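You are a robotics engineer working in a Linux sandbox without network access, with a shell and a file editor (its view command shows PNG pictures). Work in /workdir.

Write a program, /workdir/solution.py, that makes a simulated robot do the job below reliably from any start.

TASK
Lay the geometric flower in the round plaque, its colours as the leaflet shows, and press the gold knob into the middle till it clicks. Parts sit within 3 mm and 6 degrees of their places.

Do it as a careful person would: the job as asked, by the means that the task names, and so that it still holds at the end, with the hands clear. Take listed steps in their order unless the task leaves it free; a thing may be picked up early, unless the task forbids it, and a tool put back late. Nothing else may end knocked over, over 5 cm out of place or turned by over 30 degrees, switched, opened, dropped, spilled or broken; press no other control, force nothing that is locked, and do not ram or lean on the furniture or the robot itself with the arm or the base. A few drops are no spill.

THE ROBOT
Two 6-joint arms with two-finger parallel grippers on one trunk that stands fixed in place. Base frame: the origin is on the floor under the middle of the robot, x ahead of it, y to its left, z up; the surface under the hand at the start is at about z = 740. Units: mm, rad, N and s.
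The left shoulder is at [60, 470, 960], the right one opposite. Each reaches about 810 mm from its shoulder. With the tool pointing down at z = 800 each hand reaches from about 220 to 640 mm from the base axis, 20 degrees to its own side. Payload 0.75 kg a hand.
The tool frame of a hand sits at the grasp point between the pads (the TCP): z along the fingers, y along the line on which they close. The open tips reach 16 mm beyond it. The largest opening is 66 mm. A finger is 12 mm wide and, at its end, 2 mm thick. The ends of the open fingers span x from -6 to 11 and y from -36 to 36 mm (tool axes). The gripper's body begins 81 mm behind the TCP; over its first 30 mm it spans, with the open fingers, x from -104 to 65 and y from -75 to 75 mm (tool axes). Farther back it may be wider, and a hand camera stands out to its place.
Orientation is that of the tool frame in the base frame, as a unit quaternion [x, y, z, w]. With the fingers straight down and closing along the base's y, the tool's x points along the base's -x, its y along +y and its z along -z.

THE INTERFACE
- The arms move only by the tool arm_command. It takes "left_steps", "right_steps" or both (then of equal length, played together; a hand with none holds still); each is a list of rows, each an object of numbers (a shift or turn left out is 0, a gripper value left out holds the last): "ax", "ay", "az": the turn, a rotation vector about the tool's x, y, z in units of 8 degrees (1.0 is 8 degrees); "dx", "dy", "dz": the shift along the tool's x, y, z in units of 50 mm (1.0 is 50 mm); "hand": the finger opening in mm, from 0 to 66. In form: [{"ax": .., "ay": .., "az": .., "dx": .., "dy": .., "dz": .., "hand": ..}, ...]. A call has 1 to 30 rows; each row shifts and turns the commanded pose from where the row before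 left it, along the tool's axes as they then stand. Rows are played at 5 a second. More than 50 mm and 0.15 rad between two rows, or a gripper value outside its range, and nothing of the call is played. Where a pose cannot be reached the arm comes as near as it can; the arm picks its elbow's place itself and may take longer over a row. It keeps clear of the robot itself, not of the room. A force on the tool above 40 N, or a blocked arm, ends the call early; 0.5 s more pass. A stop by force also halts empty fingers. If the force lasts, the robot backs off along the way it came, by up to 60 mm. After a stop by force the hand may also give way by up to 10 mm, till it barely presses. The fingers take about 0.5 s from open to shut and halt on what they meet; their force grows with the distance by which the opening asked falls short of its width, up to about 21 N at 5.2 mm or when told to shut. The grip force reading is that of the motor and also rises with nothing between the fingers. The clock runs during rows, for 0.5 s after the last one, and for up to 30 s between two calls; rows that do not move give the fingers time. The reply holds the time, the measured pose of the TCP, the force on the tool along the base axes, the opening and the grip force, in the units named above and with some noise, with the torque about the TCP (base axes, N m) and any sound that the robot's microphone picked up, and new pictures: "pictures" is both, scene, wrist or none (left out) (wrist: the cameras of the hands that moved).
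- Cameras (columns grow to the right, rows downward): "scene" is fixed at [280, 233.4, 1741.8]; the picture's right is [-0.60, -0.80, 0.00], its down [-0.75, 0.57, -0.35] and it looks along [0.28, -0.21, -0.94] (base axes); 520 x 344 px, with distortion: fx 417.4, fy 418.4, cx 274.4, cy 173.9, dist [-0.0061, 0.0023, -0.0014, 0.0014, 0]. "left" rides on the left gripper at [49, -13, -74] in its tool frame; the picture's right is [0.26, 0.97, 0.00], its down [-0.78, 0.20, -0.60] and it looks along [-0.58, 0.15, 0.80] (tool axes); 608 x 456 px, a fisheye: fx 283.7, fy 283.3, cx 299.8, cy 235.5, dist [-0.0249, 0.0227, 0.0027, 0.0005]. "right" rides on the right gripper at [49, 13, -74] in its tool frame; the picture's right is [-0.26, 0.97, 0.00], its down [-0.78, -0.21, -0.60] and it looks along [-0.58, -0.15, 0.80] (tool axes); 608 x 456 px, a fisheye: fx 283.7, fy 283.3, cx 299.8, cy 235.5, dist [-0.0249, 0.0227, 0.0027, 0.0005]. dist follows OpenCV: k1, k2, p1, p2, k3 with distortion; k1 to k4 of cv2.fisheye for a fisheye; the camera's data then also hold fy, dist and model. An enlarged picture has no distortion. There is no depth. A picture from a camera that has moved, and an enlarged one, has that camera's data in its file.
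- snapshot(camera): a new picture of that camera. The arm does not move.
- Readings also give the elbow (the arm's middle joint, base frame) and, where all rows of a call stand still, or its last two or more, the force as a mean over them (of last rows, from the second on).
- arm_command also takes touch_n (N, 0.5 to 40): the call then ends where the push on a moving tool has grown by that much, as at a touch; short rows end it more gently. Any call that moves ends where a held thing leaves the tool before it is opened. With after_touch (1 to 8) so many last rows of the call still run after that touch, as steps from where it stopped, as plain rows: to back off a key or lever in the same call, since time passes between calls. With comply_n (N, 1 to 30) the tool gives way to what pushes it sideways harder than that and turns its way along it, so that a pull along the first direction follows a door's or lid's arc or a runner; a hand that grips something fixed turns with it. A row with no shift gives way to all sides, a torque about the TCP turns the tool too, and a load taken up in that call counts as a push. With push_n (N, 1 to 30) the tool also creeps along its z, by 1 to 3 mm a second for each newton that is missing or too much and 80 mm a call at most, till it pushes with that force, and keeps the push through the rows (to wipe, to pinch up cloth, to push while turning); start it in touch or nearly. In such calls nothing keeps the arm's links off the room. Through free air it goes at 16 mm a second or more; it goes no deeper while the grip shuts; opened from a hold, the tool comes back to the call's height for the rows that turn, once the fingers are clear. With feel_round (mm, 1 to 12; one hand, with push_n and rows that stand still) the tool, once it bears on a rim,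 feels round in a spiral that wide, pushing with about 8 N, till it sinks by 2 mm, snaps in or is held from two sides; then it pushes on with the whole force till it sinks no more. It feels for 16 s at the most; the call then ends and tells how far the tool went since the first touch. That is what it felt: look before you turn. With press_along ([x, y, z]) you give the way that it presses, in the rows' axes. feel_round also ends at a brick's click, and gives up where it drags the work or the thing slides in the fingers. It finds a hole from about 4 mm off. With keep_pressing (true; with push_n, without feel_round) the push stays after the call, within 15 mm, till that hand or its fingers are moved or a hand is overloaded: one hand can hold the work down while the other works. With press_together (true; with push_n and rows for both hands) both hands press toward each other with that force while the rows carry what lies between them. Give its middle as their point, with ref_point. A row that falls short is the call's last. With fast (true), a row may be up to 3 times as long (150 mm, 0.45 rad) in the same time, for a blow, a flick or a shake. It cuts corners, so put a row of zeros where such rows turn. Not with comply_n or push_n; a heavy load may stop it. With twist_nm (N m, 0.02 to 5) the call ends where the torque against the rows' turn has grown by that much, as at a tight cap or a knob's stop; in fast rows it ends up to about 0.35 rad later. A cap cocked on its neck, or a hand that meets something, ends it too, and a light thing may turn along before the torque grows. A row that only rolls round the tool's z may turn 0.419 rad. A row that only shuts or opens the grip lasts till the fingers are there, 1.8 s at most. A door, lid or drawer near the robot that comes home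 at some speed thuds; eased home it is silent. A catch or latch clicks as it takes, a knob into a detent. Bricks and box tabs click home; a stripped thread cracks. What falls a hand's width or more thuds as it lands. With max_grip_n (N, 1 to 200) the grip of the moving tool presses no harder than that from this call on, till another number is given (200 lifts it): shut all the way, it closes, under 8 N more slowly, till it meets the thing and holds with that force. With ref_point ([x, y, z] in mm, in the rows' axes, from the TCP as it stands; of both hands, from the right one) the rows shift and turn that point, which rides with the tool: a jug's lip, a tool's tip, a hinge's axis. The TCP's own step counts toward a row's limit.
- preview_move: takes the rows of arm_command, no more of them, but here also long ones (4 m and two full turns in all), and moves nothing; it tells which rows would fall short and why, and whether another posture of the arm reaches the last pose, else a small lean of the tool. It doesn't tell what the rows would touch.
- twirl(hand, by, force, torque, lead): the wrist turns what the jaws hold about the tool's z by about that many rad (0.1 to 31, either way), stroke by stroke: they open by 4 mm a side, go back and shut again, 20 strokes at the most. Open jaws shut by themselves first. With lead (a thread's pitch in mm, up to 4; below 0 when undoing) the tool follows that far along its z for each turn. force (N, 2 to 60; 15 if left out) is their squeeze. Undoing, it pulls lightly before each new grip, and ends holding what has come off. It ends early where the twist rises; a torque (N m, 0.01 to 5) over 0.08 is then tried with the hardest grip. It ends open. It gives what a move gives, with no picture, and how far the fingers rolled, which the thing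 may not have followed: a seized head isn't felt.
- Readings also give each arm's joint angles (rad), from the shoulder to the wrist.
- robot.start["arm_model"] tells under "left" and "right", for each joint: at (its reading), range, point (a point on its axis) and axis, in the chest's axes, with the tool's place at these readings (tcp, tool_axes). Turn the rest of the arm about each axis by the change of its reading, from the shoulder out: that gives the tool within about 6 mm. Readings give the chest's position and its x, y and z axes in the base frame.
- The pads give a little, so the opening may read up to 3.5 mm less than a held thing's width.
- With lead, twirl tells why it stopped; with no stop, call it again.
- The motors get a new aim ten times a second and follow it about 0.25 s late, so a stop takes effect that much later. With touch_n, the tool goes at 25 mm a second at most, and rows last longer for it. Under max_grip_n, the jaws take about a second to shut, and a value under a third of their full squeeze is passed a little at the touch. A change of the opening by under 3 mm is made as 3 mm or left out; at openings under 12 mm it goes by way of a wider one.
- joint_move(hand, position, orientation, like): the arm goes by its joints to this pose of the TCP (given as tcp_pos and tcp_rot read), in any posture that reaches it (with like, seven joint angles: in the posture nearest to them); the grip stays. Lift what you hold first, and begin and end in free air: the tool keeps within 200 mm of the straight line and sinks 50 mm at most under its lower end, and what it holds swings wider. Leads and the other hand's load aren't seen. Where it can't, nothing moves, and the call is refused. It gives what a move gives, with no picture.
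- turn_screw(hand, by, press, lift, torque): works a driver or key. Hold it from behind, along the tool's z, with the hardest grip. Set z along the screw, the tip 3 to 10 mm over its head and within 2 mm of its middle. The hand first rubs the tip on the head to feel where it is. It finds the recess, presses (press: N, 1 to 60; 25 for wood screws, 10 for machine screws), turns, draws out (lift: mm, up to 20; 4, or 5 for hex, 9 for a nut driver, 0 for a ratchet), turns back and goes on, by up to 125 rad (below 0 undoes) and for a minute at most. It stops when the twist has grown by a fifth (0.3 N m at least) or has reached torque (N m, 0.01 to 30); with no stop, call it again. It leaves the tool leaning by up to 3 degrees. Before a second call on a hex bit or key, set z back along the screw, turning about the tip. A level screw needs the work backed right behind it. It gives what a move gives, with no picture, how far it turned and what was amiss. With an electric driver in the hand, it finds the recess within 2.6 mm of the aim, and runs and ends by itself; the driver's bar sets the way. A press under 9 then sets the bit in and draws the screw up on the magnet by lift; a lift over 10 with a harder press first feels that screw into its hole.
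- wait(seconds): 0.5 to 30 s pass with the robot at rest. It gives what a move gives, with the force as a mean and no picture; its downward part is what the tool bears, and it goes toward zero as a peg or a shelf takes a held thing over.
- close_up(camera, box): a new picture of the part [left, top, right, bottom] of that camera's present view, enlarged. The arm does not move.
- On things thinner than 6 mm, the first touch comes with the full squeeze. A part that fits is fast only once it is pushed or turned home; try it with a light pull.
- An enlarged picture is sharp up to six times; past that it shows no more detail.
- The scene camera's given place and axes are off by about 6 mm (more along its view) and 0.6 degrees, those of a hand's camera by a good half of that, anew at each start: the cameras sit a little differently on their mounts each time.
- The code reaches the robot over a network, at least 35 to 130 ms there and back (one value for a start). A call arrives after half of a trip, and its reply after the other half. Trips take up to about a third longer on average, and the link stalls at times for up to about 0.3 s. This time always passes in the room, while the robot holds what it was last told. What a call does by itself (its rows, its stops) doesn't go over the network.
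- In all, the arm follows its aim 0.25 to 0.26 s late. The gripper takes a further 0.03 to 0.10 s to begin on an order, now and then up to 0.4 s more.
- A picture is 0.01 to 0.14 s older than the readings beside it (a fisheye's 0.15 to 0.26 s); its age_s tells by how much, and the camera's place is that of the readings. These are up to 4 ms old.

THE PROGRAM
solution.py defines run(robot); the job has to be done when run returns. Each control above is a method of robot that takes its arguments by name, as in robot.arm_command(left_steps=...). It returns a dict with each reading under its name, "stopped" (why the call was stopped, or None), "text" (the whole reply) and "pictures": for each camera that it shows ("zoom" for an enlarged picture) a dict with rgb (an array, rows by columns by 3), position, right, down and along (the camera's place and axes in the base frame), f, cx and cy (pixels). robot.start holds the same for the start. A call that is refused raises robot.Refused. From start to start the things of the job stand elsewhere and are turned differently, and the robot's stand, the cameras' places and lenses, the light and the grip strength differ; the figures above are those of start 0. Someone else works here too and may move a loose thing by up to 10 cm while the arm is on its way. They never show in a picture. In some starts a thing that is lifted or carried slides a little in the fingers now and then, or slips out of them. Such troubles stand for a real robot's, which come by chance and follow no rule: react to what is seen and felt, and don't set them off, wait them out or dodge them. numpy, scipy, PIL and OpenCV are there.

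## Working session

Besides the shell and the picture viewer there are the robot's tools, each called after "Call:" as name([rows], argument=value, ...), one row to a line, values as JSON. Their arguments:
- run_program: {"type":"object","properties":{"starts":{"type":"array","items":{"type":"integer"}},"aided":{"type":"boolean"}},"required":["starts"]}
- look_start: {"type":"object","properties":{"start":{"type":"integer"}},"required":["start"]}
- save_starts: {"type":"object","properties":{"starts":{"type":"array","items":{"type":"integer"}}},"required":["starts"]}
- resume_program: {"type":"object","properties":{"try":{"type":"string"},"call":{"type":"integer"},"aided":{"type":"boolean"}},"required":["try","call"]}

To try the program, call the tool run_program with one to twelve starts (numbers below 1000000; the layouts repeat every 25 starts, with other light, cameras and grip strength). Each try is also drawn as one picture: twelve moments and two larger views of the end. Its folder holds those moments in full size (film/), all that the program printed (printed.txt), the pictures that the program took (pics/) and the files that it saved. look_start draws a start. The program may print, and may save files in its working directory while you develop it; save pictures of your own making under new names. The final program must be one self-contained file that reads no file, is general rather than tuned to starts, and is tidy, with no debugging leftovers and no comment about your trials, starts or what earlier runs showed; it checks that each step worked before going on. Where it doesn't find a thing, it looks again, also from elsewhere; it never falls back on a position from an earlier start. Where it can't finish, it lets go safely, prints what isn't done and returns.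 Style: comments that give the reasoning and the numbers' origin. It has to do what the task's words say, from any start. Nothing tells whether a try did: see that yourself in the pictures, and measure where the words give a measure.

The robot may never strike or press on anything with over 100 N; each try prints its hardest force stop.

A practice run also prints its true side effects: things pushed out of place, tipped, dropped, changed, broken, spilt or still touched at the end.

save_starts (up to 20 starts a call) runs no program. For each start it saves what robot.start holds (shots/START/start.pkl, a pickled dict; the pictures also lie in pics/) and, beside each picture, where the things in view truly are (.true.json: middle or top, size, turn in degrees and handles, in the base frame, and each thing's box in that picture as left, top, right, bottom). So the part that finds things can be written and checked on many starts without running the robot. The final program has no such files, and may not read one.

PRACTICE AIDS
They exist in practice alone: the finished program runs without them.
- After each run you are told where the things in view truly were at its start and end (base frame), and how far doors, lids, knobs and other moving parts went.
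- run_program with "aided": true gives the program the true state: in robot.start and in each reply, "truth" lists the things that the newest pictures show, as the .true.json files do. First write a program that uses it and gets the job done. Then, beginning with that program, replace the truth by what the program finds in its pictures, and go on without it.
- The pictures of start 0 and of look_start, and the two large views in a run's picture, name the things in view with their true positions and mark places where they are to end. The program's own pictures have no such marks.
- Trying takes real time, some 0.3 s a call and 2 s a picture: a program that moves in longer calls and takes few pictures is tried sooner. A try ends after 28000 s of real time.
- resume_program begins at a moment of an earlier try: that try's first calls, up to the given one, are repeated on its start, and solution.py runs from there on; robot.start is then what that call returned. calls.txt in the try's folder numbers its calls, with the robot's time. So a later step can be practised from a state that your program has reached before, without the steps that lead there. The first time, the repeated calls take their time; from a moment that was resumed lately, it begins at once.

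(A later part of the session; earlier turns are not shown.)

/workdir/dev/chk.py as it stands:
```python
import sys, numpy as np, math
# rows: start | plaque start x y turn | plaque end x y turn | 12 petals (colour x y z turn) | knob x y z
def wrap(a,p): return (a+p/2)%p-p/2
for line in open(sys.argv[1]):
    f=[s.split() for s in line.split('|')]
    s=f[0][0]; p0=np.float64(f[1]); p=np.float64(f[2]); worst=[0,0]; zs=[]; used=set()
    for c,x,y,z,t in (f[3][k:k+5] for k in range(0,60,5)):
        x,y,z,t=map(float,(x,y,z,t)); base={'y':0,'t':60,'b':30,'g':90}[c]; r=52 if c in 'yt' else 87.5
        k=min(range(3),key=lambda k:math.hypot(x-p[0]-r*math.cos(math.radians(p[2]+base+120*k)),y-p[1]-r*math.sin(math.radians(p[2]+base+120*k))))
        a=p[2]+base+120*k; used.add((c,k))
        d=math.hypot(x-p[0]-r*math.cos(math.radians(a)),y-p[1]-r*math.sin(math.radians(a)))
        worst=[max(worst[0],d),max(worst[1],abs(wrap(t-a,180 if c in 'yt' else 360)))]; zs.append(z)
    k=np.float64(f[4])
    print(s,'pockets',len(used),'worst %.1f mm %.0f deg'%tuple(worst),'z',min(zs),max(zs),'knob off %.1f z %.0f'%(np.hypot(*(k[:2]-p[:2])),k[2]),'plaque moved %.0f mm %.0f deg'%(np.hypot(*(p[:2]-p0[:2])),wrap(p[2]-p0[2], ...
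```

```bash
cd /workdir; sed -n 420,900p solution.py
```

```text
        centre = EZ * (self.height + self.DOME - self.BALL)
        ahead, up = self.RING @ eye, eye[2] - centre[2]
        # Seen from low down, the dome hides its far rim.
        horizon = np.arctan2(ahead, up) + np.arccos(np.minimum(1, self.BALL / np.hypot(ahead, up)))
        slope = np.minimum(horizon, math.asin((self.width / 2 - BEVEL) / self.BALL))[:, None]
        rim = centre + self.BALL * (self.RING * np.sin(slope) + EZ * np.cos(slope))
        foot = self.RING[(ahead > (self.width + np.linalg.norm(eye[:2])) / 2) & (self.height == PART_HEIGHT)]
        return (np.vstack([rim, self.width / 2 * foot]),
                np.vstack([unit(np.roll(rim, -1, 0) - np.roll(rim, 1, 0)), np.cross(EZ, foot)]))


# A petal is half a millimetre smaller all round than its pocket.
SLIM, WIDE = grown(SLIM_POCKET, -0.5), grown(WIDE_POCKET, -0.5)
YELLOW = Kind("yellow petal", "yellow", SLIM, 2)
TEAL = Kind("teal petal", "teal", SLIM, 2)
BLUE = Kind("blue petal", "blue", WIDE, 1)
GREEN = Kind("green petal", "green", WIDE, 1)
KNOB = Knob("gold knob", "yellow", regular(14.05, 32, math.pi / 32), 32)
KNOB_HEIGHT = PART_HEIGHT + Knob.DOME
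PETALS = (YELLOW, TEAL, BLUE, GREEN)
KINDS = PETALS + (KNOB,)
SAME_PLACE = SLIM[:, 1].max() * 2 - 1  # two parts cannot lie nearer to each other than a slim petal is wide


def colour_margin(rgb, white, colour):
    """How far each pixel lies inside a part's range of colour (below 0: outside).

    Ratios of channels don't change with shade. The bounds run between the parts and the nearest
    other things: wood and olive tiles for yellow, the grey-blue table, the pale green tiles.
    """
    r, g, b = np.moveaxis(np.log(rgb / white + 0.04), -1, 0)
    red, blue = r - g, b - g
    bounds = {"yellow": (-blue - 0.75, 3 * red),
              "glint": (-blue - 0.5, 3 * (red - 0.12)),
              "teal": (-red - 0.38, 2 * (0.22 - blue), 3 * (blue + 0.17)),
              "blue": (-red - 0.3, 1.5 * (blue - 0.25)),
              "green": (2 * (-red - 0.06), 2 * (-blue - 0.12), -g - 0.3)}[colour]
    return np.minimum.reduce(bounds).astype(np.float32)


def colour_contrast(rgb, colour):
    """A measure that drops where one passes from such a part to anything around it."""
    weights = {"yellow": (1, 0, -1), "teal": (-1, 1, 0), "blue": (-1, 0, 1), "green": (-1.9, 1.6, -0.2)}[colour]
    return np.log(rgb + 5) @ np.float32(weights)


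def colour_mask(view, white, colour):
    rgb = cv2.GaussianBlur(view.rgb, (0, 0), 0.7)
    mask = np.uint8(colour_margin(rgb, white, colour) > 0)
    if colour == "yellow":  # gold is paler where it mirrors a lamp or the table, but redder than the olive tiles
        mask |= colour_margin(rgb, white, "glint") > 0
    return cv2.morphologyEx(cv2.morphologyEx(mask, cv2.MORPH_CLOSE, np.ones((3, 3))), cv2.MORPH_OPEN, np.ones((3, 3)))


def match_part(view, mask, kind, eye):
    """Best place for a part's silhouette on a mask of its colour: score (1 is a full match), pixel, yaw, drawing."""
    matches = []
    size = int(110 / view.pitch) | 1
    for yaw in np.arange(0, 2 * math.pi / kind.turns, 0.2):
        part = Pose.flat(0, 0, -kind.height / 2, yaw)
        corners = part(kind.silhouette(part.inv()(eye)))
        flat = eye[:2] + (corners[:, :2] - eye[:2]) * eye[2] / (eye[2] - corners[:, 2:])
        drawn = np.zeros((size, size), np.uint8)
        flat -= 0.7 * view.pitch * unit(flat)  # a polygon is drawn with its edge's pixels
        cv2.fillConvexPoly(drawn, np.int32(16 * (flat / view.pitch + size // 2)), 1, 8, 4)
        # Colour just outside counts against a match, or the small knob would fit inside any yellow petal.
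        rim = cv2.dilate(drawn, np.ones((7, 7), np.uint8)) - drawn
        weights = (drawn / drawn.sum() - 0.7 * rim / rim.sum()).astype(np.float32)
        _, score, _, place = cv2.minMaxLoc(cv2.matchTemplate(np.pad(mask, size // 2), weights, cv2.TM_CCORR))
        matches.append((score, place, yaw, drawn))
    return max(matches, key=lambda match: match[0])


def spot_parts(picture, colour, xs, ys, support, pitch=1.2):
    """Rough poses of the parts of one colour in an area: a list of (kind, pose, score)."""
    z = support + 9
    view = TopView(picture, picture.pose.inv() @ Pose.flat(0, 0, z), xs, ys, pitch)
    count, labels, boxes, middles = cv2.connectedComponentsWithStats(colour_mask(view, picture.white, colour))
    found = []
    for k in range(1, count):
        left, top, width, height, _ = boxes[k]
        blob = np.pad(labels[top:top + height, left:left + width] == k, 8).astype(np.float32)
        eye = picture.pose.p - np.r_[view.place(*middles[k]), z]
        # A part covers 600 to 2000 square mm. Those that touch in the picture are taken off their blob one by one.
        while 350 < blob.sum() * pitch ** 2 < 9000:
            matches = [(*match_part(view, blob, kind, eye), kind) for kind in KINDS if kind.colour == colour]
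            score, (column, row), yaw, drawn, kind = max(matches, key=lambda match: match[0])
            if score < 0.45:
                break
            x, y = view.place(left - 8 + column, top - 8 + row)
            found.append((kind, Pose.flat(x, y, z - kind.height / 2, yaw), score))
            half = len(drawn) // 2
            cover = np.zeros(np.add(blob.shape, 2 * half), np.uint8)
            cover[row:row + len(drawn), column:column + len(drawn)] = cv2.dilate(drawn, np.ones((5, 5), np.uint8))
            blob *= 1 - cover[half:-half, half:-half]
    return found


def find_patch(pictures, colour, point, known):
    """The patch of a colour nearest to a point that is none of the known parts: (middle, yaw, width), or None.

    What two pictures from different sides both show in a level plane is a thing's cross-section there.
    """
    plane = Pose.flat(*point)
    views = [TopView(picture, picture.pose.inv() @ plane, (-70, 70), (-70, 70), 1.0) for picture in pictures]
    mask = np.minimum.reduce([colour_mask(view, picture.white, colour) for view, picture in zip(views, pictures)])
    for kind, pose in known:
        outline = plane.inv()(pose(lifted(grown(kind.outline, 3))))[:, :2]
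        cv2.fillConvexPoly(mask, np.int32(outline - views[0].corner), 0)
    contours, _ = cv2.findContours(mask, cv2.RETR_EXTERNAL, cv2.CHAIN_APPROX_SIMPLE)
    patches = [cv2.minAreaRect(contour) for contour in contours if cv2.contourArea(contour) > 220]
    # A petal reaches 29 mm from its patch's middle: farther off than 40 mm, the views' edge may cut it short.
    patches = [patch for patch in patches if np.linalg.norm(views[0].place(*patch[0])) < 40]
    if not patches:
        return None
    middle, (length, width), degrees = min(patches, key=lambda patch: np.linalg.norm(views[0].place(*patch[0])))
    return point + np.r_[views[0].place(*middle), 0], math.radians(degrees + 90 * (width > length)), min(length, width)


def near(expected, frame, spreads):
    """Prior for solve_pose: a pose is near the expected one, within these spreads of shift and turn
    along the axes of a frame. Edge points count as good to 0.3 mm, as their errors go together."""
    jac = 0.3 / np.array(spreads, float)[:, None] * np.kron(np.eye(2), frame.T)

    def rows(pose):
        return jac, jac @ np.r_[expected.p - pose.p, turn_vector(expected.R @ pose.R.T)]
    return rows


def fit_part(picture, kind, pose, reaches, prior):
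    """Pose of a part in the camera's frame from its edges, and the share of them that agrees."""
    rgb = picture.rgb.astype(np.float32)
    pixel = np.linalg.norm(pose.p) / picture.focal[0]
    pitch, pad, gap = max(0.1, pixel / 3), 8, 2 if kind.round else 3
    inner, outer = slice(pad - gap, -pad - gap), slice(pad + gap, -pad + gap)
    miss = good = None
    for reach in reaches:
        eye = pose.inv().p
        points, tangents = kind.edges(eye)
        outward = unit(np.cross(tangents, eye - points))
        count = math.ceil(max(reach, 1.5 * pixel) / pitch) + pad
        steps = pitch * np.arange(-count, count + 1)
        # The mean over a millimetre of edge takes out most of the grain.
        strip = sum(picture.sample(rgb, pose((points + shift * tangents)[:, None] + outward[:, None] * steps[:, None]))
                    for shift in (0, -0.5, 0.5))
        strip = cv2.GaussianBlur(strip / 3, (9, 1), 1.3)
        contrast = colour_contrast(strip, kind.colour)
        drop = contrast[:, inner] - contrast[:, outer]
        # A logarithm moves a blurred edge to its dark side; the plain change of colour does not.
        change = np.linalg.norm(strip[:, inner] - strip[:, outer], axis=2)
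        # Just inside the edge the colour has to be the part's, or nearly so: its walls lie in shade.
        own = colour_margin(strip[:, :-2 * pad], picture.white, kind.colour) + 0.3 + 0.05 * kind.round
        response = np.maximum(drop, 0) * change ** (1 if reach < 3 else 0.3) * np.clip(own / 0.3, 0, 1) ** 2
        if kind.round and reach < 3:
            response, drop = change, np.ones_like(drop)  # the near rim has gold on both sides
        offset, _, k = peak_offsets(response, steps[pad:-pad])
        rows = np.arange(len(k))
        in_picture = strip[rows, k + 2 * pad - 1].sum(1) > 0
        good = in_picture & (k == response.argmax(1))
        good &= (own[rows, k] > 0) & (drop[rows, k] > 0.17) & (change[rows, k] > 3)
        if good.sum() < 12:
            return pose, 0.0
        seen = picture.pixels(pose(points + outward * offset[:, None]))
        slack = 0.15 + 0.5 * max(reach, pixel)
        pose, miss = solve_pose(picture, pose, points, tangents, seen, good * 1.0, slack, prior)
    return pose, float((good & (abs(miss) < max(0.3, 0.7 * pixel))).mean())


def fit_plainly(picture, kind, pose, likely, possible, margin=0.07):
    """Fit under the likely prior, unless the wider one agrees better by a margin.

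    A silhouette tells a petal's tilt only to about 3 degrees, so a known tilt is better kept.
    """
    fits = [fit_part(picture, kind, pose, (3, 2.5, 1.5, 1, 0.7, 0.5), prior) for prior in (likely, possible)]
    return fits[fits[1][1] > fits[0][1] + margin]


def search_knob(picture, kind, start, leans, pitch=0.35):
    """Try these leans of the knob at several distances and all shifts within 8 mm; the best poses come first."""
    middle = start(EZ * kind.height)
    facing = Pose(swing(EZ, unit(middle)), middle)
    view = TopView(picture, facing, (-45, 45), (-45, 45), pitch)
    soft = cv2.GaussianBlur(view.rgb, (0, 0), 1.2)
    down, right = np.gradient(np.sqrt(soft + 4), axis=(0, 1))  # the root makes the grain the same in light and shade
    xx, xy, yy = ((a * b).sum(2).ravel() for a, b in ((right, right), (right, down), (down, down)))
    gold = cv2.blur(np.clip(colour_margin(soft, picture.white, kind.colour) / 0.3 + 1, 0, 1), (40, 40)).ravel()
    steps = np.arange(-23, 24)
    shifts = np.stack(np.meshgrid(steps, steps), -1).reshape(-1, 2)

    def pixels(points):
        points = points @ facing.R
        return (points[:, :2] / points[:, 2:] * np.linalg.norm(middle) - view.corner) / pitch

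    def under(uv):
        stride = np.array([1, soft.shape[1]])
        return (np.int32(np.round(uv)) @ stride)[:, None] + shifts @ stride

    found = []
    for lean, scale in itertools.product(leans, (0.92, 0.96, 1, 1.04)):
        pose = Pose(turn(lean) @ start.R, scale * middle) @ Pose(p=-EZ * kind.height)
        points, tangents = kind.edges(pose.inv().p)
        uv = pixels(pose(points))
        tx, ty = unit(pixels(pose(points + 0.1 * tangents)) - uv).T[:, :, None]
        a, b, c = (products[under(uv)] for products in (xx, xy, yy))
        across = np.maximum(a * ty * ty - 2 * b * tx * ty + c * tx * tx, 0)
        # A faint edge counts nearly as much as a strong one, so long as it runs the right way.
        edge = np.maximum(np.sqrt(across) - 2 * np.sqrt(np.maximum(a + c - across, 0)), 0)
        scores = (edge / (edge + 0.035)).mean(0) * gold[under(pixels(middle[None]))[0]]
        found.append((scores.max(), pose.shifted(facing.R[:, :2] @ shifts[scores.argmax()] * pitch * scale)))
    return [pose for _, pose in sorted(found, key=lambda f: -f[0])]


def fit_knob(picture, kind, start, leans, frame, spreads):
    """The best of the likely poses once each is fitted. Seen along its axis, many leans fit: the least is taken."""
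    fits = [fit_part(picture, kind, pose, (1.2, 0.9, 0.6, 0.5), near(Pose(pose.R, start.p), frame, spreads))
            for pose in search_knob(picture, kind, start, leans)[:25]]
    return max(fits, key=lambda fit: fit[1] - 0.3 * (start.inv() @ fit[0]).tilt)


def measure_part(picture, kind, rough):
    """A loose part's pose from a rough one, and the share of its edges that agrees.

    A petal is first held level, which keeps the fit on its track, and then let tilt as over a board's edge.
    Half on a 6 mm board, the small knob leans by up to 25 degrees.
    """
    to_camera = picture.pose.inv()
    pose, base = to_camera @ rough, to_camera.R
    if kind.round:
        grid = itertools.product(np.arange(-4, 5) * 0.1, repeat=2)
        leans = [base @ [a, b, 0] for a, b in grid if math.hypot(a, b) < 0.45]
        pose, share = fit_knob(picture, kind, pose, leans, base, (FREE, FREE, 10, 0.2, 0.2, 0.1))
    else:
        pose, _ = fit_part(picture, kind, pose, (7, 5, 3), near(pose, base, (FREE, FREE, 0.4, 0.01, 0.01, FREE)))
        flat = Pose(base @ turn(EZ * (picture.pose @ pose).yaw), pose.p)
        priors = (near(flat, base, (FREE, FREE, 6, tilt, tilt, FREE)) for tilt in (0.002, 0.2))
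        pose, share = fit_plainly(picture, kind, pose, *priors)
    return picture.pose @ pose, share


def measure_held(picture, kind, expected, bumped):
    """A held part's pose in the tool's frame, and the share of its edges that agrees.

    The pads centre it and keep it upright between them; it can still slide and, above all when bumped, pitch.
    """
    tool = picture.pose.inv() @ picture.tool
    start = tool @ expected
    if kind.round:
        leans = [tool.R[:, 1] * 0.07 * k for k in range(-6, 7)]
        pose, share = fit_knob(picture, kind, start, leans, tool.R, (FREE, 1.5, 10, 0.02, 0.2, 0.1))
    else:
        pose, _ = fit_part(picture, kind, start, (6, 4, 3), near(start, tool.R, (FREE, 0.3, 1, 0.002, 0.005, 0.005)))
        priors = (near(start, tool.R, (FREE, 1.5, 6, 0.002, pitch, 0.05)) for pitch in (0.004, 0.1))
        pose, share = fit_plainly(picture, kind, pose, *priors, margin=-0.04 if bumped else 0.07)
    return tool.inv() @ pose, share


def shows_foot(picture, pose):
    """Whether the knob at this pose has its flat foot up instead of its dome.

    The dome mirrors the dark hand and the lamps. The foot mirrors one spot, so it is even but for a steady slope.
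    Seen from above, their shades vary by about 10 % and under 4 %; both grow more even as the view slants.
    """
    face = picture.pose.inv() @ pose @ Pose(p=EZ * PART_HEIGHT)
    view = TopView(picture, face, (-12, 12), (-12, 12), 0.25)
    inside = np.linalg.norm(view.xy, axis=2) < 10
    shade = np.log(cv2.GaussianBlur(view.rgb[..., 0], (0, 0), 2) + 5)[inside]
    slope = lifted(view.xy[inside], 1.0)
    uneven = np.std(shade - slope @ np.linalg.lstsq(slope, shade, rcond=None)[0])
    return uneven < 0.055 * unit(face.inv().p)[2] ** 4


def lies_in(picture, kind, place):
    """Whether the picture shows this kind of part lying level in the pocket with this pose.

    A part in its pocket is within 0.5 mm and 1.5 degrees. The limits leave room for the fit's own error,
    and are still inside the task's 3 mm and 6 degrees.
    """
    to_camera = picture.pose.inv()
    start = to_camera @ place
    # From afar, a blurred edge passes for a change of distance; that is taken out again along the view.
    loose = 0.7 * (np.linalg.norm(start.p) / 150) ** 2
    prior = near(start, to_camera.R, (FREE, FREE, loose, 0.002, 0.002, 0.1 if kind.round else FREE))
    pose, share = fit_part(picture, kind.sunk, start, (4, 3, 2, 1.2, 0.7, 0.5), prior)
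    off, view = start.inv() @ pose, start.inv().p
    aside = np.linalg.norm(off.p - view * off.p[2] / view[2])
    return share > (0.35 if kind.round else 0.55) and aside < 2.5 and (kind.round or abs(off.yaw) < 0.06)


# ---------------------------------------------------------------- The arms

class Trouble(Exception):
    """A step did not go as planned."""


# A fit to a picture that shows something quite different can end in a numeric error; that is one more failed look.
FAULTS = (Trouble, ArithmeticError, LookupError, ValueError, cv2.error)


class Link:
    """The robot's controls, with an ear on every reply."""

    def __init__(self, robot):
        self.robot, self.start, self.clicks = robot, robot.start, 0

    def call(self, control, **arguments):
        try:
            reply = getattr(self.robot, control)(**arguments)
        except self.robot.Refused as refusal:
            raise Trouble(f"the robot refused a call: {refusal}") from refusal
        self.clicks += len(re.findall(r"heard:.*(?:snap|click)", reply["text"]))
        return reply

    def picture(self, camera, box, white):
        if box is None:
            return Picture(self.call("snapshot", camera=camera)["pictures"][camera], white)
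        return Picture(self.call("close_up", camera=camera, box=[int(v) for v in box])["pictures"]["zoom"], white)


POINTING_DOWN = np.diag([-1.0, 1.0, -1.0])
FINGERTIP = np.array([0.0, 0.0, 16.0])
# Outer points of the hand in the tool's frame, from its data: the fingers' rails, the camera, the box opposite
# to it, and the wrist.
GRIPPER_BODY = np.array([(x, y * side, z) for side in (-1, 1) for x, y, z in (
    (25, 75, -81), (-25, 75, -81), (65, 25, -74), (-104, 30, -100), (40, 40, -160), (-40, 40, -160))])
# The robot keeps its hands off its own stand, whose upper front edge lies at this x and z. It does so as if a hand
# were these balls (x, y, z, radius): fingertips, fingers, rails, camera, box, wrist. They match preview_move to 8 mm.
STAND_EDGE = np.array([163.0, 824.0])
HAND_BALLS = np.array([(x, y * side, z, radius) for side in (-1, 1) for x, y, z, radius in (
    (2, 32, -2, 32), (0, 35, -47, 49), (0, 54, -87, 43), (64, 9, -79, 18), (-100, 16, -111, 29), (0, 9, -165, 49))])
# N mm per rad of each joint. At the tool they make 2.3 N/mm upward, 1 N/mm outward and only 0.3 N/mm sideways.
STIFFNESS = 1e3 * np.array([80, 330, 300, 30, 115, 30])
NO_FORCE = np.zeros(3)


def tip_corners(opening):
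    """The corners of the fingers' ends in the tool's frame, from its data. A leaning hand touches with one of them."""
    return FINGERTIP + [(x, side * (opening / 2 + 2), 0) for x in (-6, 11) for side in (-1, 1)]


def stand_room(tool):
    """How far the hand is from the robot's stand."""
    beyond = np.maximum(0, tool(HAND_BALLS[:, :3])[:, ::2] - STAND_EDGE)
    return (np.linalg.norm(beyond, axis=1) - HAND_BALLS[:, 3]).min()


def tool_axes(yaw, fingers=-EZ):
    """Tool orientation with the fingers along a vector and the camera looking toward yaw."""
    return swing(-EZ, fingers) @ turn(EZ * yaw) @ POINTING_DOWN


def tool_yaw(R):
    return heading(-(swing(R[:, 2], -EZ) @ R)[:, 0])


class Arm:
    """One arm, with three poses of its tool: the aim that it was sent, the reading, and the true pose.

    The reading differs from the aim by the joints' sag and friction, which steer makes up for. The true pose
    differs from the reading by errors: six joint offsets and a shift, then the camera's turn and shift on its mount.
    """

    def __init__(self, link, side):
        self.link, self.side = link, side
        start = link.start
        model = start["arm_model"][side]
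        points = np.array(model["point"])
        self.shoulder = points[1] + start["chest position"]
        self.sign = np.sign(self.shoulder[1])
        self.upper, self.fore, self.hand = np.linalg.norm(np.diff([*points[[1, 3, 5]], model["tcp"]], axis=0), axis=1)
        upper_arm = unit(points[3] - points[1])
        self.lowest_elbow = math.asin(upper_arm[2]) - (model["range"][1][1] - model["at"][1])
        self.errors = np.zeros(15)
        self.white = self.load = None
        self.take(start)
        # slack tells, from -1 to 1, where in its band of friction each joint stands.
        self.aim, self.slack, self.sag = self.read, np.zeros(6), np.zeros(6)
        self.mount = self.read.inv() @ Picture(start["pictures"][side]).pose

    def take(self, reply):
        self.read = Pose(Rotation.from_quat(reply[self.side + "_tcp_rot"]).as_matrix(), reply[self.side + "_tcp_pos"])
        self.width = reply[self.side + "_width"]
        self.force = np.array(reply[self.side + "_contact_force"])
        self.angles = reply[self.side + "_joint angles"]

    def wrist(self, pose):
        return pose.p - self.hand * pose.R[:, 2]

    def stretch(self, pose):
        return np.linalg.norm(self.wrist(pose) - self.shoulder)

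    def bearing(self, point):
        return heading(np.asarray(point)[:2] - self.shoulder[:2])

    def roll(self, pose):
        return wrap(tool_yaw(pose.R) - self.bearing(self.wrist(pose)))

    def joints(self, pose):
        """A point and the direction of each joint's axis, with the elbow up."""
        wrist = self.wrist(pose)
        span = self.stretch(pose)
        out = (wrist - self.shoulder) / span
        across = unit(np.cross(EZ, out))
        along = min((span ** 2 + self.upper ** 2 - self.fore ** 2) / (2 * span), self.upper - 1)
        elbow = self.shoulder + along * out + math.sqrt(self.upper ** 2 - along ** 2) * np.cross(out, across)
        forearm, fingers = unit(wrist - elbow), pose.R[:, 2]
        return [(self.shoulder, EZ), (self.shoulder, across), (elbow, across),
                (wrist, forearm), (wrist, unit(np.cross(forearm, fingers))), (wrist, fingers)]

    def reaches(self, pose, margin):
        """Whether the joints can bring the tool to this true pose; margin is an angle left to their stops."""
        read = self.reading(pose)
        if self.stretch(read) > self.upper + self.fore - 8 - 200 * margin or abs(self.roll(read)) > 2.9 - 3 * margin:
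            return False
        # The robot goes by the reading, but it is the true hand that would touch.
        if min(stand_room(read), stand_room(pose)) < 4 + 200 * margin:
            return False
        _, (_, across), (elbow, _), (_, forearm), (_, wrist_axis), (_, fingers) = self.joints(read)
        bend = math.atan2(np.cross(forearm, fingers) @ across, forearm @ fingers)
        spin = heading(wrist_axis @ read.R[:, [1, 0]])
        # With the fingers in line with the forearm, two of the wrist's joints fall together.
        if not 0.2 + margin < bend < 2.0 or abs(spin) > 3.0 - 3 * margin:
            return False
        return math.asin((elbow[2] - self.shoulder[2]) / self.upper) > self.lowest_elbow + 0.01 + margin

    def reaching(self, point, yaw, margin, least=0.0):
        """A tool pose at this point that leans outward no more than it has to; yaw None looks outward."""
        out = self.bearing(point)
        for lean in np.arange(least, 0.8, 0.035):
            fingers = math.sin(lean) * level(out) - math.cos(lean) * EZ
            pose = Pose(tool_axes(out if yaw is None else yaw, fingers), point)
            if self.reaches(pose, margin):
                return pose
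        raise Trouble(f"a place is beyond the {self.side} arm's reach")

    def short_of(self, point):
        """The point, moved to where a hand can still turn freely to look: not too far out, and off the stand."""
        point = point - level(self.bearing(point)) * max(0, apart(point, self.shoulder) - 705)
        return point + EX * max(0, 280 - point[0])

    def tips_at(self, point, yaw, margin):
        """The same, with the fingertips at the point."""
        pose = self.reaching(point + EZ * FINGERTIP[2], yaw, margin + 0.01)
        return pose.shifted(point - pose(FINGERTIP))

    def jacobian(self, read):
        return np.array([np.r_[np.cross(axis, read.p - point), axis] for point, axis in self.joints(read)]).T

    def joint_changes(self, start, end):
        """How far each joint turns from a pose to one nearby."""
        return np.linalg.solve(self.jacobian(start), np.r_[end.p - start.p, turn_vector(end.R @ start.R.T)])

    def bent(self, read, angles):
        """The pose after each joint has turned by a small angle."""
        fix = Pose()
        for (point, axis), angle in zip(self.joints(read), angles):
            R = turn(axis * angle)
            fix = fix @ Pose(R, point - R @ point)
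        return fix @ read

    def dead_band(self, read):
        """How far each joint trails its aim by friction; at the shoulder this grows with the arm's leverage."""
        return np.array([0.002, 2.8e-5 * apart(read.p, self.shoulder), 0.005, 0.002, 0.002, 0.002])

    def true(self, read, errors=None):
        errors = self.errors if errors is None else errors
        return self.bent(read, errors[:6]).shifted(errors[6:9])

    def reading(self, pose):
        read = pose
        for _ in range(3):
            read = read @ self.true(read).inv() @ pose
        return read

    def camera_mount(self, errors):
        return Pose(turn(errors[9:12]) @ self.mount.R, self.mount.p + errors[12:15])

    @property
    def pose(self):
        return self.true(self.read)

    @property
```

```bash
cd /workdir/dev; cat > e080.txt <<'EOF'
190 | 540 0 175 | 531 0 174 | y 552 -48 765 -66 t 582 -6 765 174 y 561 42 764 55 t 500 -42 765 -125 y 479 5 765 174 t 509 47 765 -66 b 602 -51 765 -36 g 459 50 765 144 b 539 87 765 84 g 610 35 765 24 b 451 -37 765 -154 g 522 -88 765 -96 | 531 0 767
191 | 543 -48 -88 | 538 -48 -93 | y 535 -99 765 87 t 581 -75 765 -33 y 583 -24 765 -151 t 491 -71 765 -152 y 493 -19 765 -33 t 539 4 765 87 b 578 -125 764 -63 g 490 -122 765 -123 b 584 27 765 57 g 624 -52 765 -3 b 450 -43 765 177 g 497 30 765 117 | 538 -48 767
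192 | 554 42 -84 | 543 40 -78 | y 553 -10 765 -78 t 591 24 765 -19 y 492 56 765 161 t 504 6 765 -137 y 580 75 765 -136 t 531 91 765 -78 b 601 -24 765 -48 g 515 -43 765 -108 b 569 123 765 72 g 628 59 765 12 b 458 22 765 -168 g 483 105 765 132 | 543 40 767
193 | 552 43 -90 | 528 42 -81 | y 536 -10 765 -80 t 575 23 765 158 y 567 75 765 41 t 487 8 765 -140 y 478 60 765 -22 t 518 93 765 -80 b 441 27 765 -170 g 471 109 765 130 b 558 123 765 69 g 613 56 765 10 b 583 -26 765 -51 g 496 -41 765 -111 | 528 42 767
194 | 558 -5 -90 | 550 -5 -93 | y 546 -57 765 -93 t 592 -33 765 -34 y 505 23 765 146 t 503 -28 765 -153 y 595 19 765 -152 t 552 47 765 87 b 589 -83 765 -63 g 509 74 765 117 b 597 69 765 57 g 636 -9 764 -3 b 462 0 765 177 g 501 -78 765 -123 | 550 -5 767
195 | 558 -5 -90 | 545 -6 -94 | y 541 -57 765 -94 t 497 -28 765 -153 y 590 17 765 -153 t 587 -34 765 -35 y 501 23 765 -34 t 547 46 765 86 b 458 0 765 176 g 631 -11 765 -4 b 593 67 765 56 g 505 73 765 116 b 583 -84 765 -64 g 495 -78 765 -124 | 545 -6 767
196 | 586 -50 -89 | 577 -45 -90 | y 577 -97 765 -90 t 621 -70 765 150 y 621 -19 765 -148 t 531 -71 765 -149 y 531 -19 765 149 t 576 7 765 -90 b 620 31 765 60 g 533 -121 765 -120 b 621 -120 765 -60 g 532 32 764 120 b 488 -45 765 -180 g 664 -45 765 0 | 577 -45 767
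197 | 574 52 150 | 555 51 155 | y 559 0 765 -85 t 601 29 765 -27 y 507 73 765 154 t 511 21 765 -144 y 597 81 765 -144 t 550 103 765 95 b 468 44 765 -175 g 504 123 765 125 b 592 130 765 65 g 641 59 765 5 b 605 -20 765 -55 g 517 -28 765 -115 | 555 51 767
198 | 558 45 -90 | 548 43 -88 | y 549 -9 765 92 t 593 19 765 -29 y 501 67 765 -28 t 503 15 765 -147 y 590 71 765 34 t 545 95 765 92 b 594 -30 765 -58 g 500 117 765 122 b 588 120 765 62 g 634 47 765 2 b 460 39 765 -178 g 506 -34 765 -118 | 548 43 767
199 | 521 1 -88 | 515 1 -86 | y 518 -51 765 -86 t 561 -21 765 154 y 557 30 765 35 t 471 -28 765 -146 y 468 24 765 154 t 511 53 765 -86 b 428 -5 764 -176 g 476 -78 765 -116 b 564 -71 764 -56 g 602 7 765 4 b 553 80 765 64 g 465 74 765 124 | 515 1 767
200 | 558 -5 -90 | 550 -3 -89 | y 550 -55 765 -89 t 505 -30 765 32 y 593 24 765 -147 t 594 -28 764 151 y 503 22 765 -29 t 548 49 765 91 b 595 -78 765 -59 g 503 71 765 121 b 461 -6 765 -178 g 636 -1 765 1 b 591 74 765 61 g 507 -80 765 -119 | 550 -3 767
201 | 508 -46 -89 | 502 -44 -93 | y 499 -96 765 87 t 545 -72 765 -33 y 458 -17 764 148 t 455 -68 765 -153 y 548 -21 765 29 t 504 8 765 87 b 549 30 765 57 g 454 -118 764 -123 b 414 -40 765 177 g 589 -49 765 -3 b 542 -122 765 -63 g 461 34 765 117 | 502 -44 767
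EOF
python3 chk.py e080.txt; cd /workdir/runs; for s in 190 197 198; do echo == $s; ls 080_start$s | head -20; grep -n -i 'stop\|left the' 080_start$s/calls.txt | head -5; done; ls 080_start197/pics | wc -l
```

```text
190 pockets 12 worst 1.9 mm 2 deg z 764.0 765.0 knob off 0.0 z 767 plaque moved 9 mm -1 deg
191 pockets 12 worst 2.3 mm 2 deg z 764.0 765.0 knob off 0.0 z 767 plaque moved 5 mm -5 deg
192 pockets 12 worst 1.7 mm 2 deg z 765.0 765.0 knob off 0.0 z 767 plaque moved 11 mm 6 deg
193 pockets 12 worst 2.2 mm 2 deg z 765.0 765.0 knob off 0.0 z 767 plaque moved 24 mm 9 deg
194 pockets 12 worst 1.6 mm 1 deg z 764.0 765.0 knob off 0.0 z 767 plaque moved 8 mm -3 deg
195 pockets 12 worst 1.7 mm 1 deg z 765.0 765.0 knob off 0.0 z 767 plaque moved 13 mm -4 deg
196 pockets 12 worst 1.7 mm 2 deg z 764.0 765.0 knob off 0.0 z 767 plaque moved 10 mm -1 deg
197 pockets 12 worst 1.4 mm 2 deg z 765.0 765.0 knob off 0.0 z 767 plaque moved 19 mm 5 deg
198 pockets 12 worst 2.1 mm 2 deg z 765.0 765.0 knob off 0.0 z 767 plaque moved 10 mm 2 deg
199 pockets 12 worst 1.2 mm 1 deg z 764.0 765.0 knob off 0.0 z 767 plaque moved 6 mm 2 deg
200 pockets 12 worst 2.2 mm 2 deg z 764.0 765.0 knob off 0.0 z 767 plaque moved 8 mm 1 deg
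201 pockets 12 worst 1.4 mm 2 deg z 764.0 765.0 knob off 0.0 z 767 plaque moved 6 mm -4 deg
== 190
calls.txt
film
film.png
pics
printed.txt
solution.py
== 197
calls.txt
film
film.png
pics
printed.txt
solution.py
== 198
calls.txt
film
film.png
pics
printed.txt
solution.py
360
```

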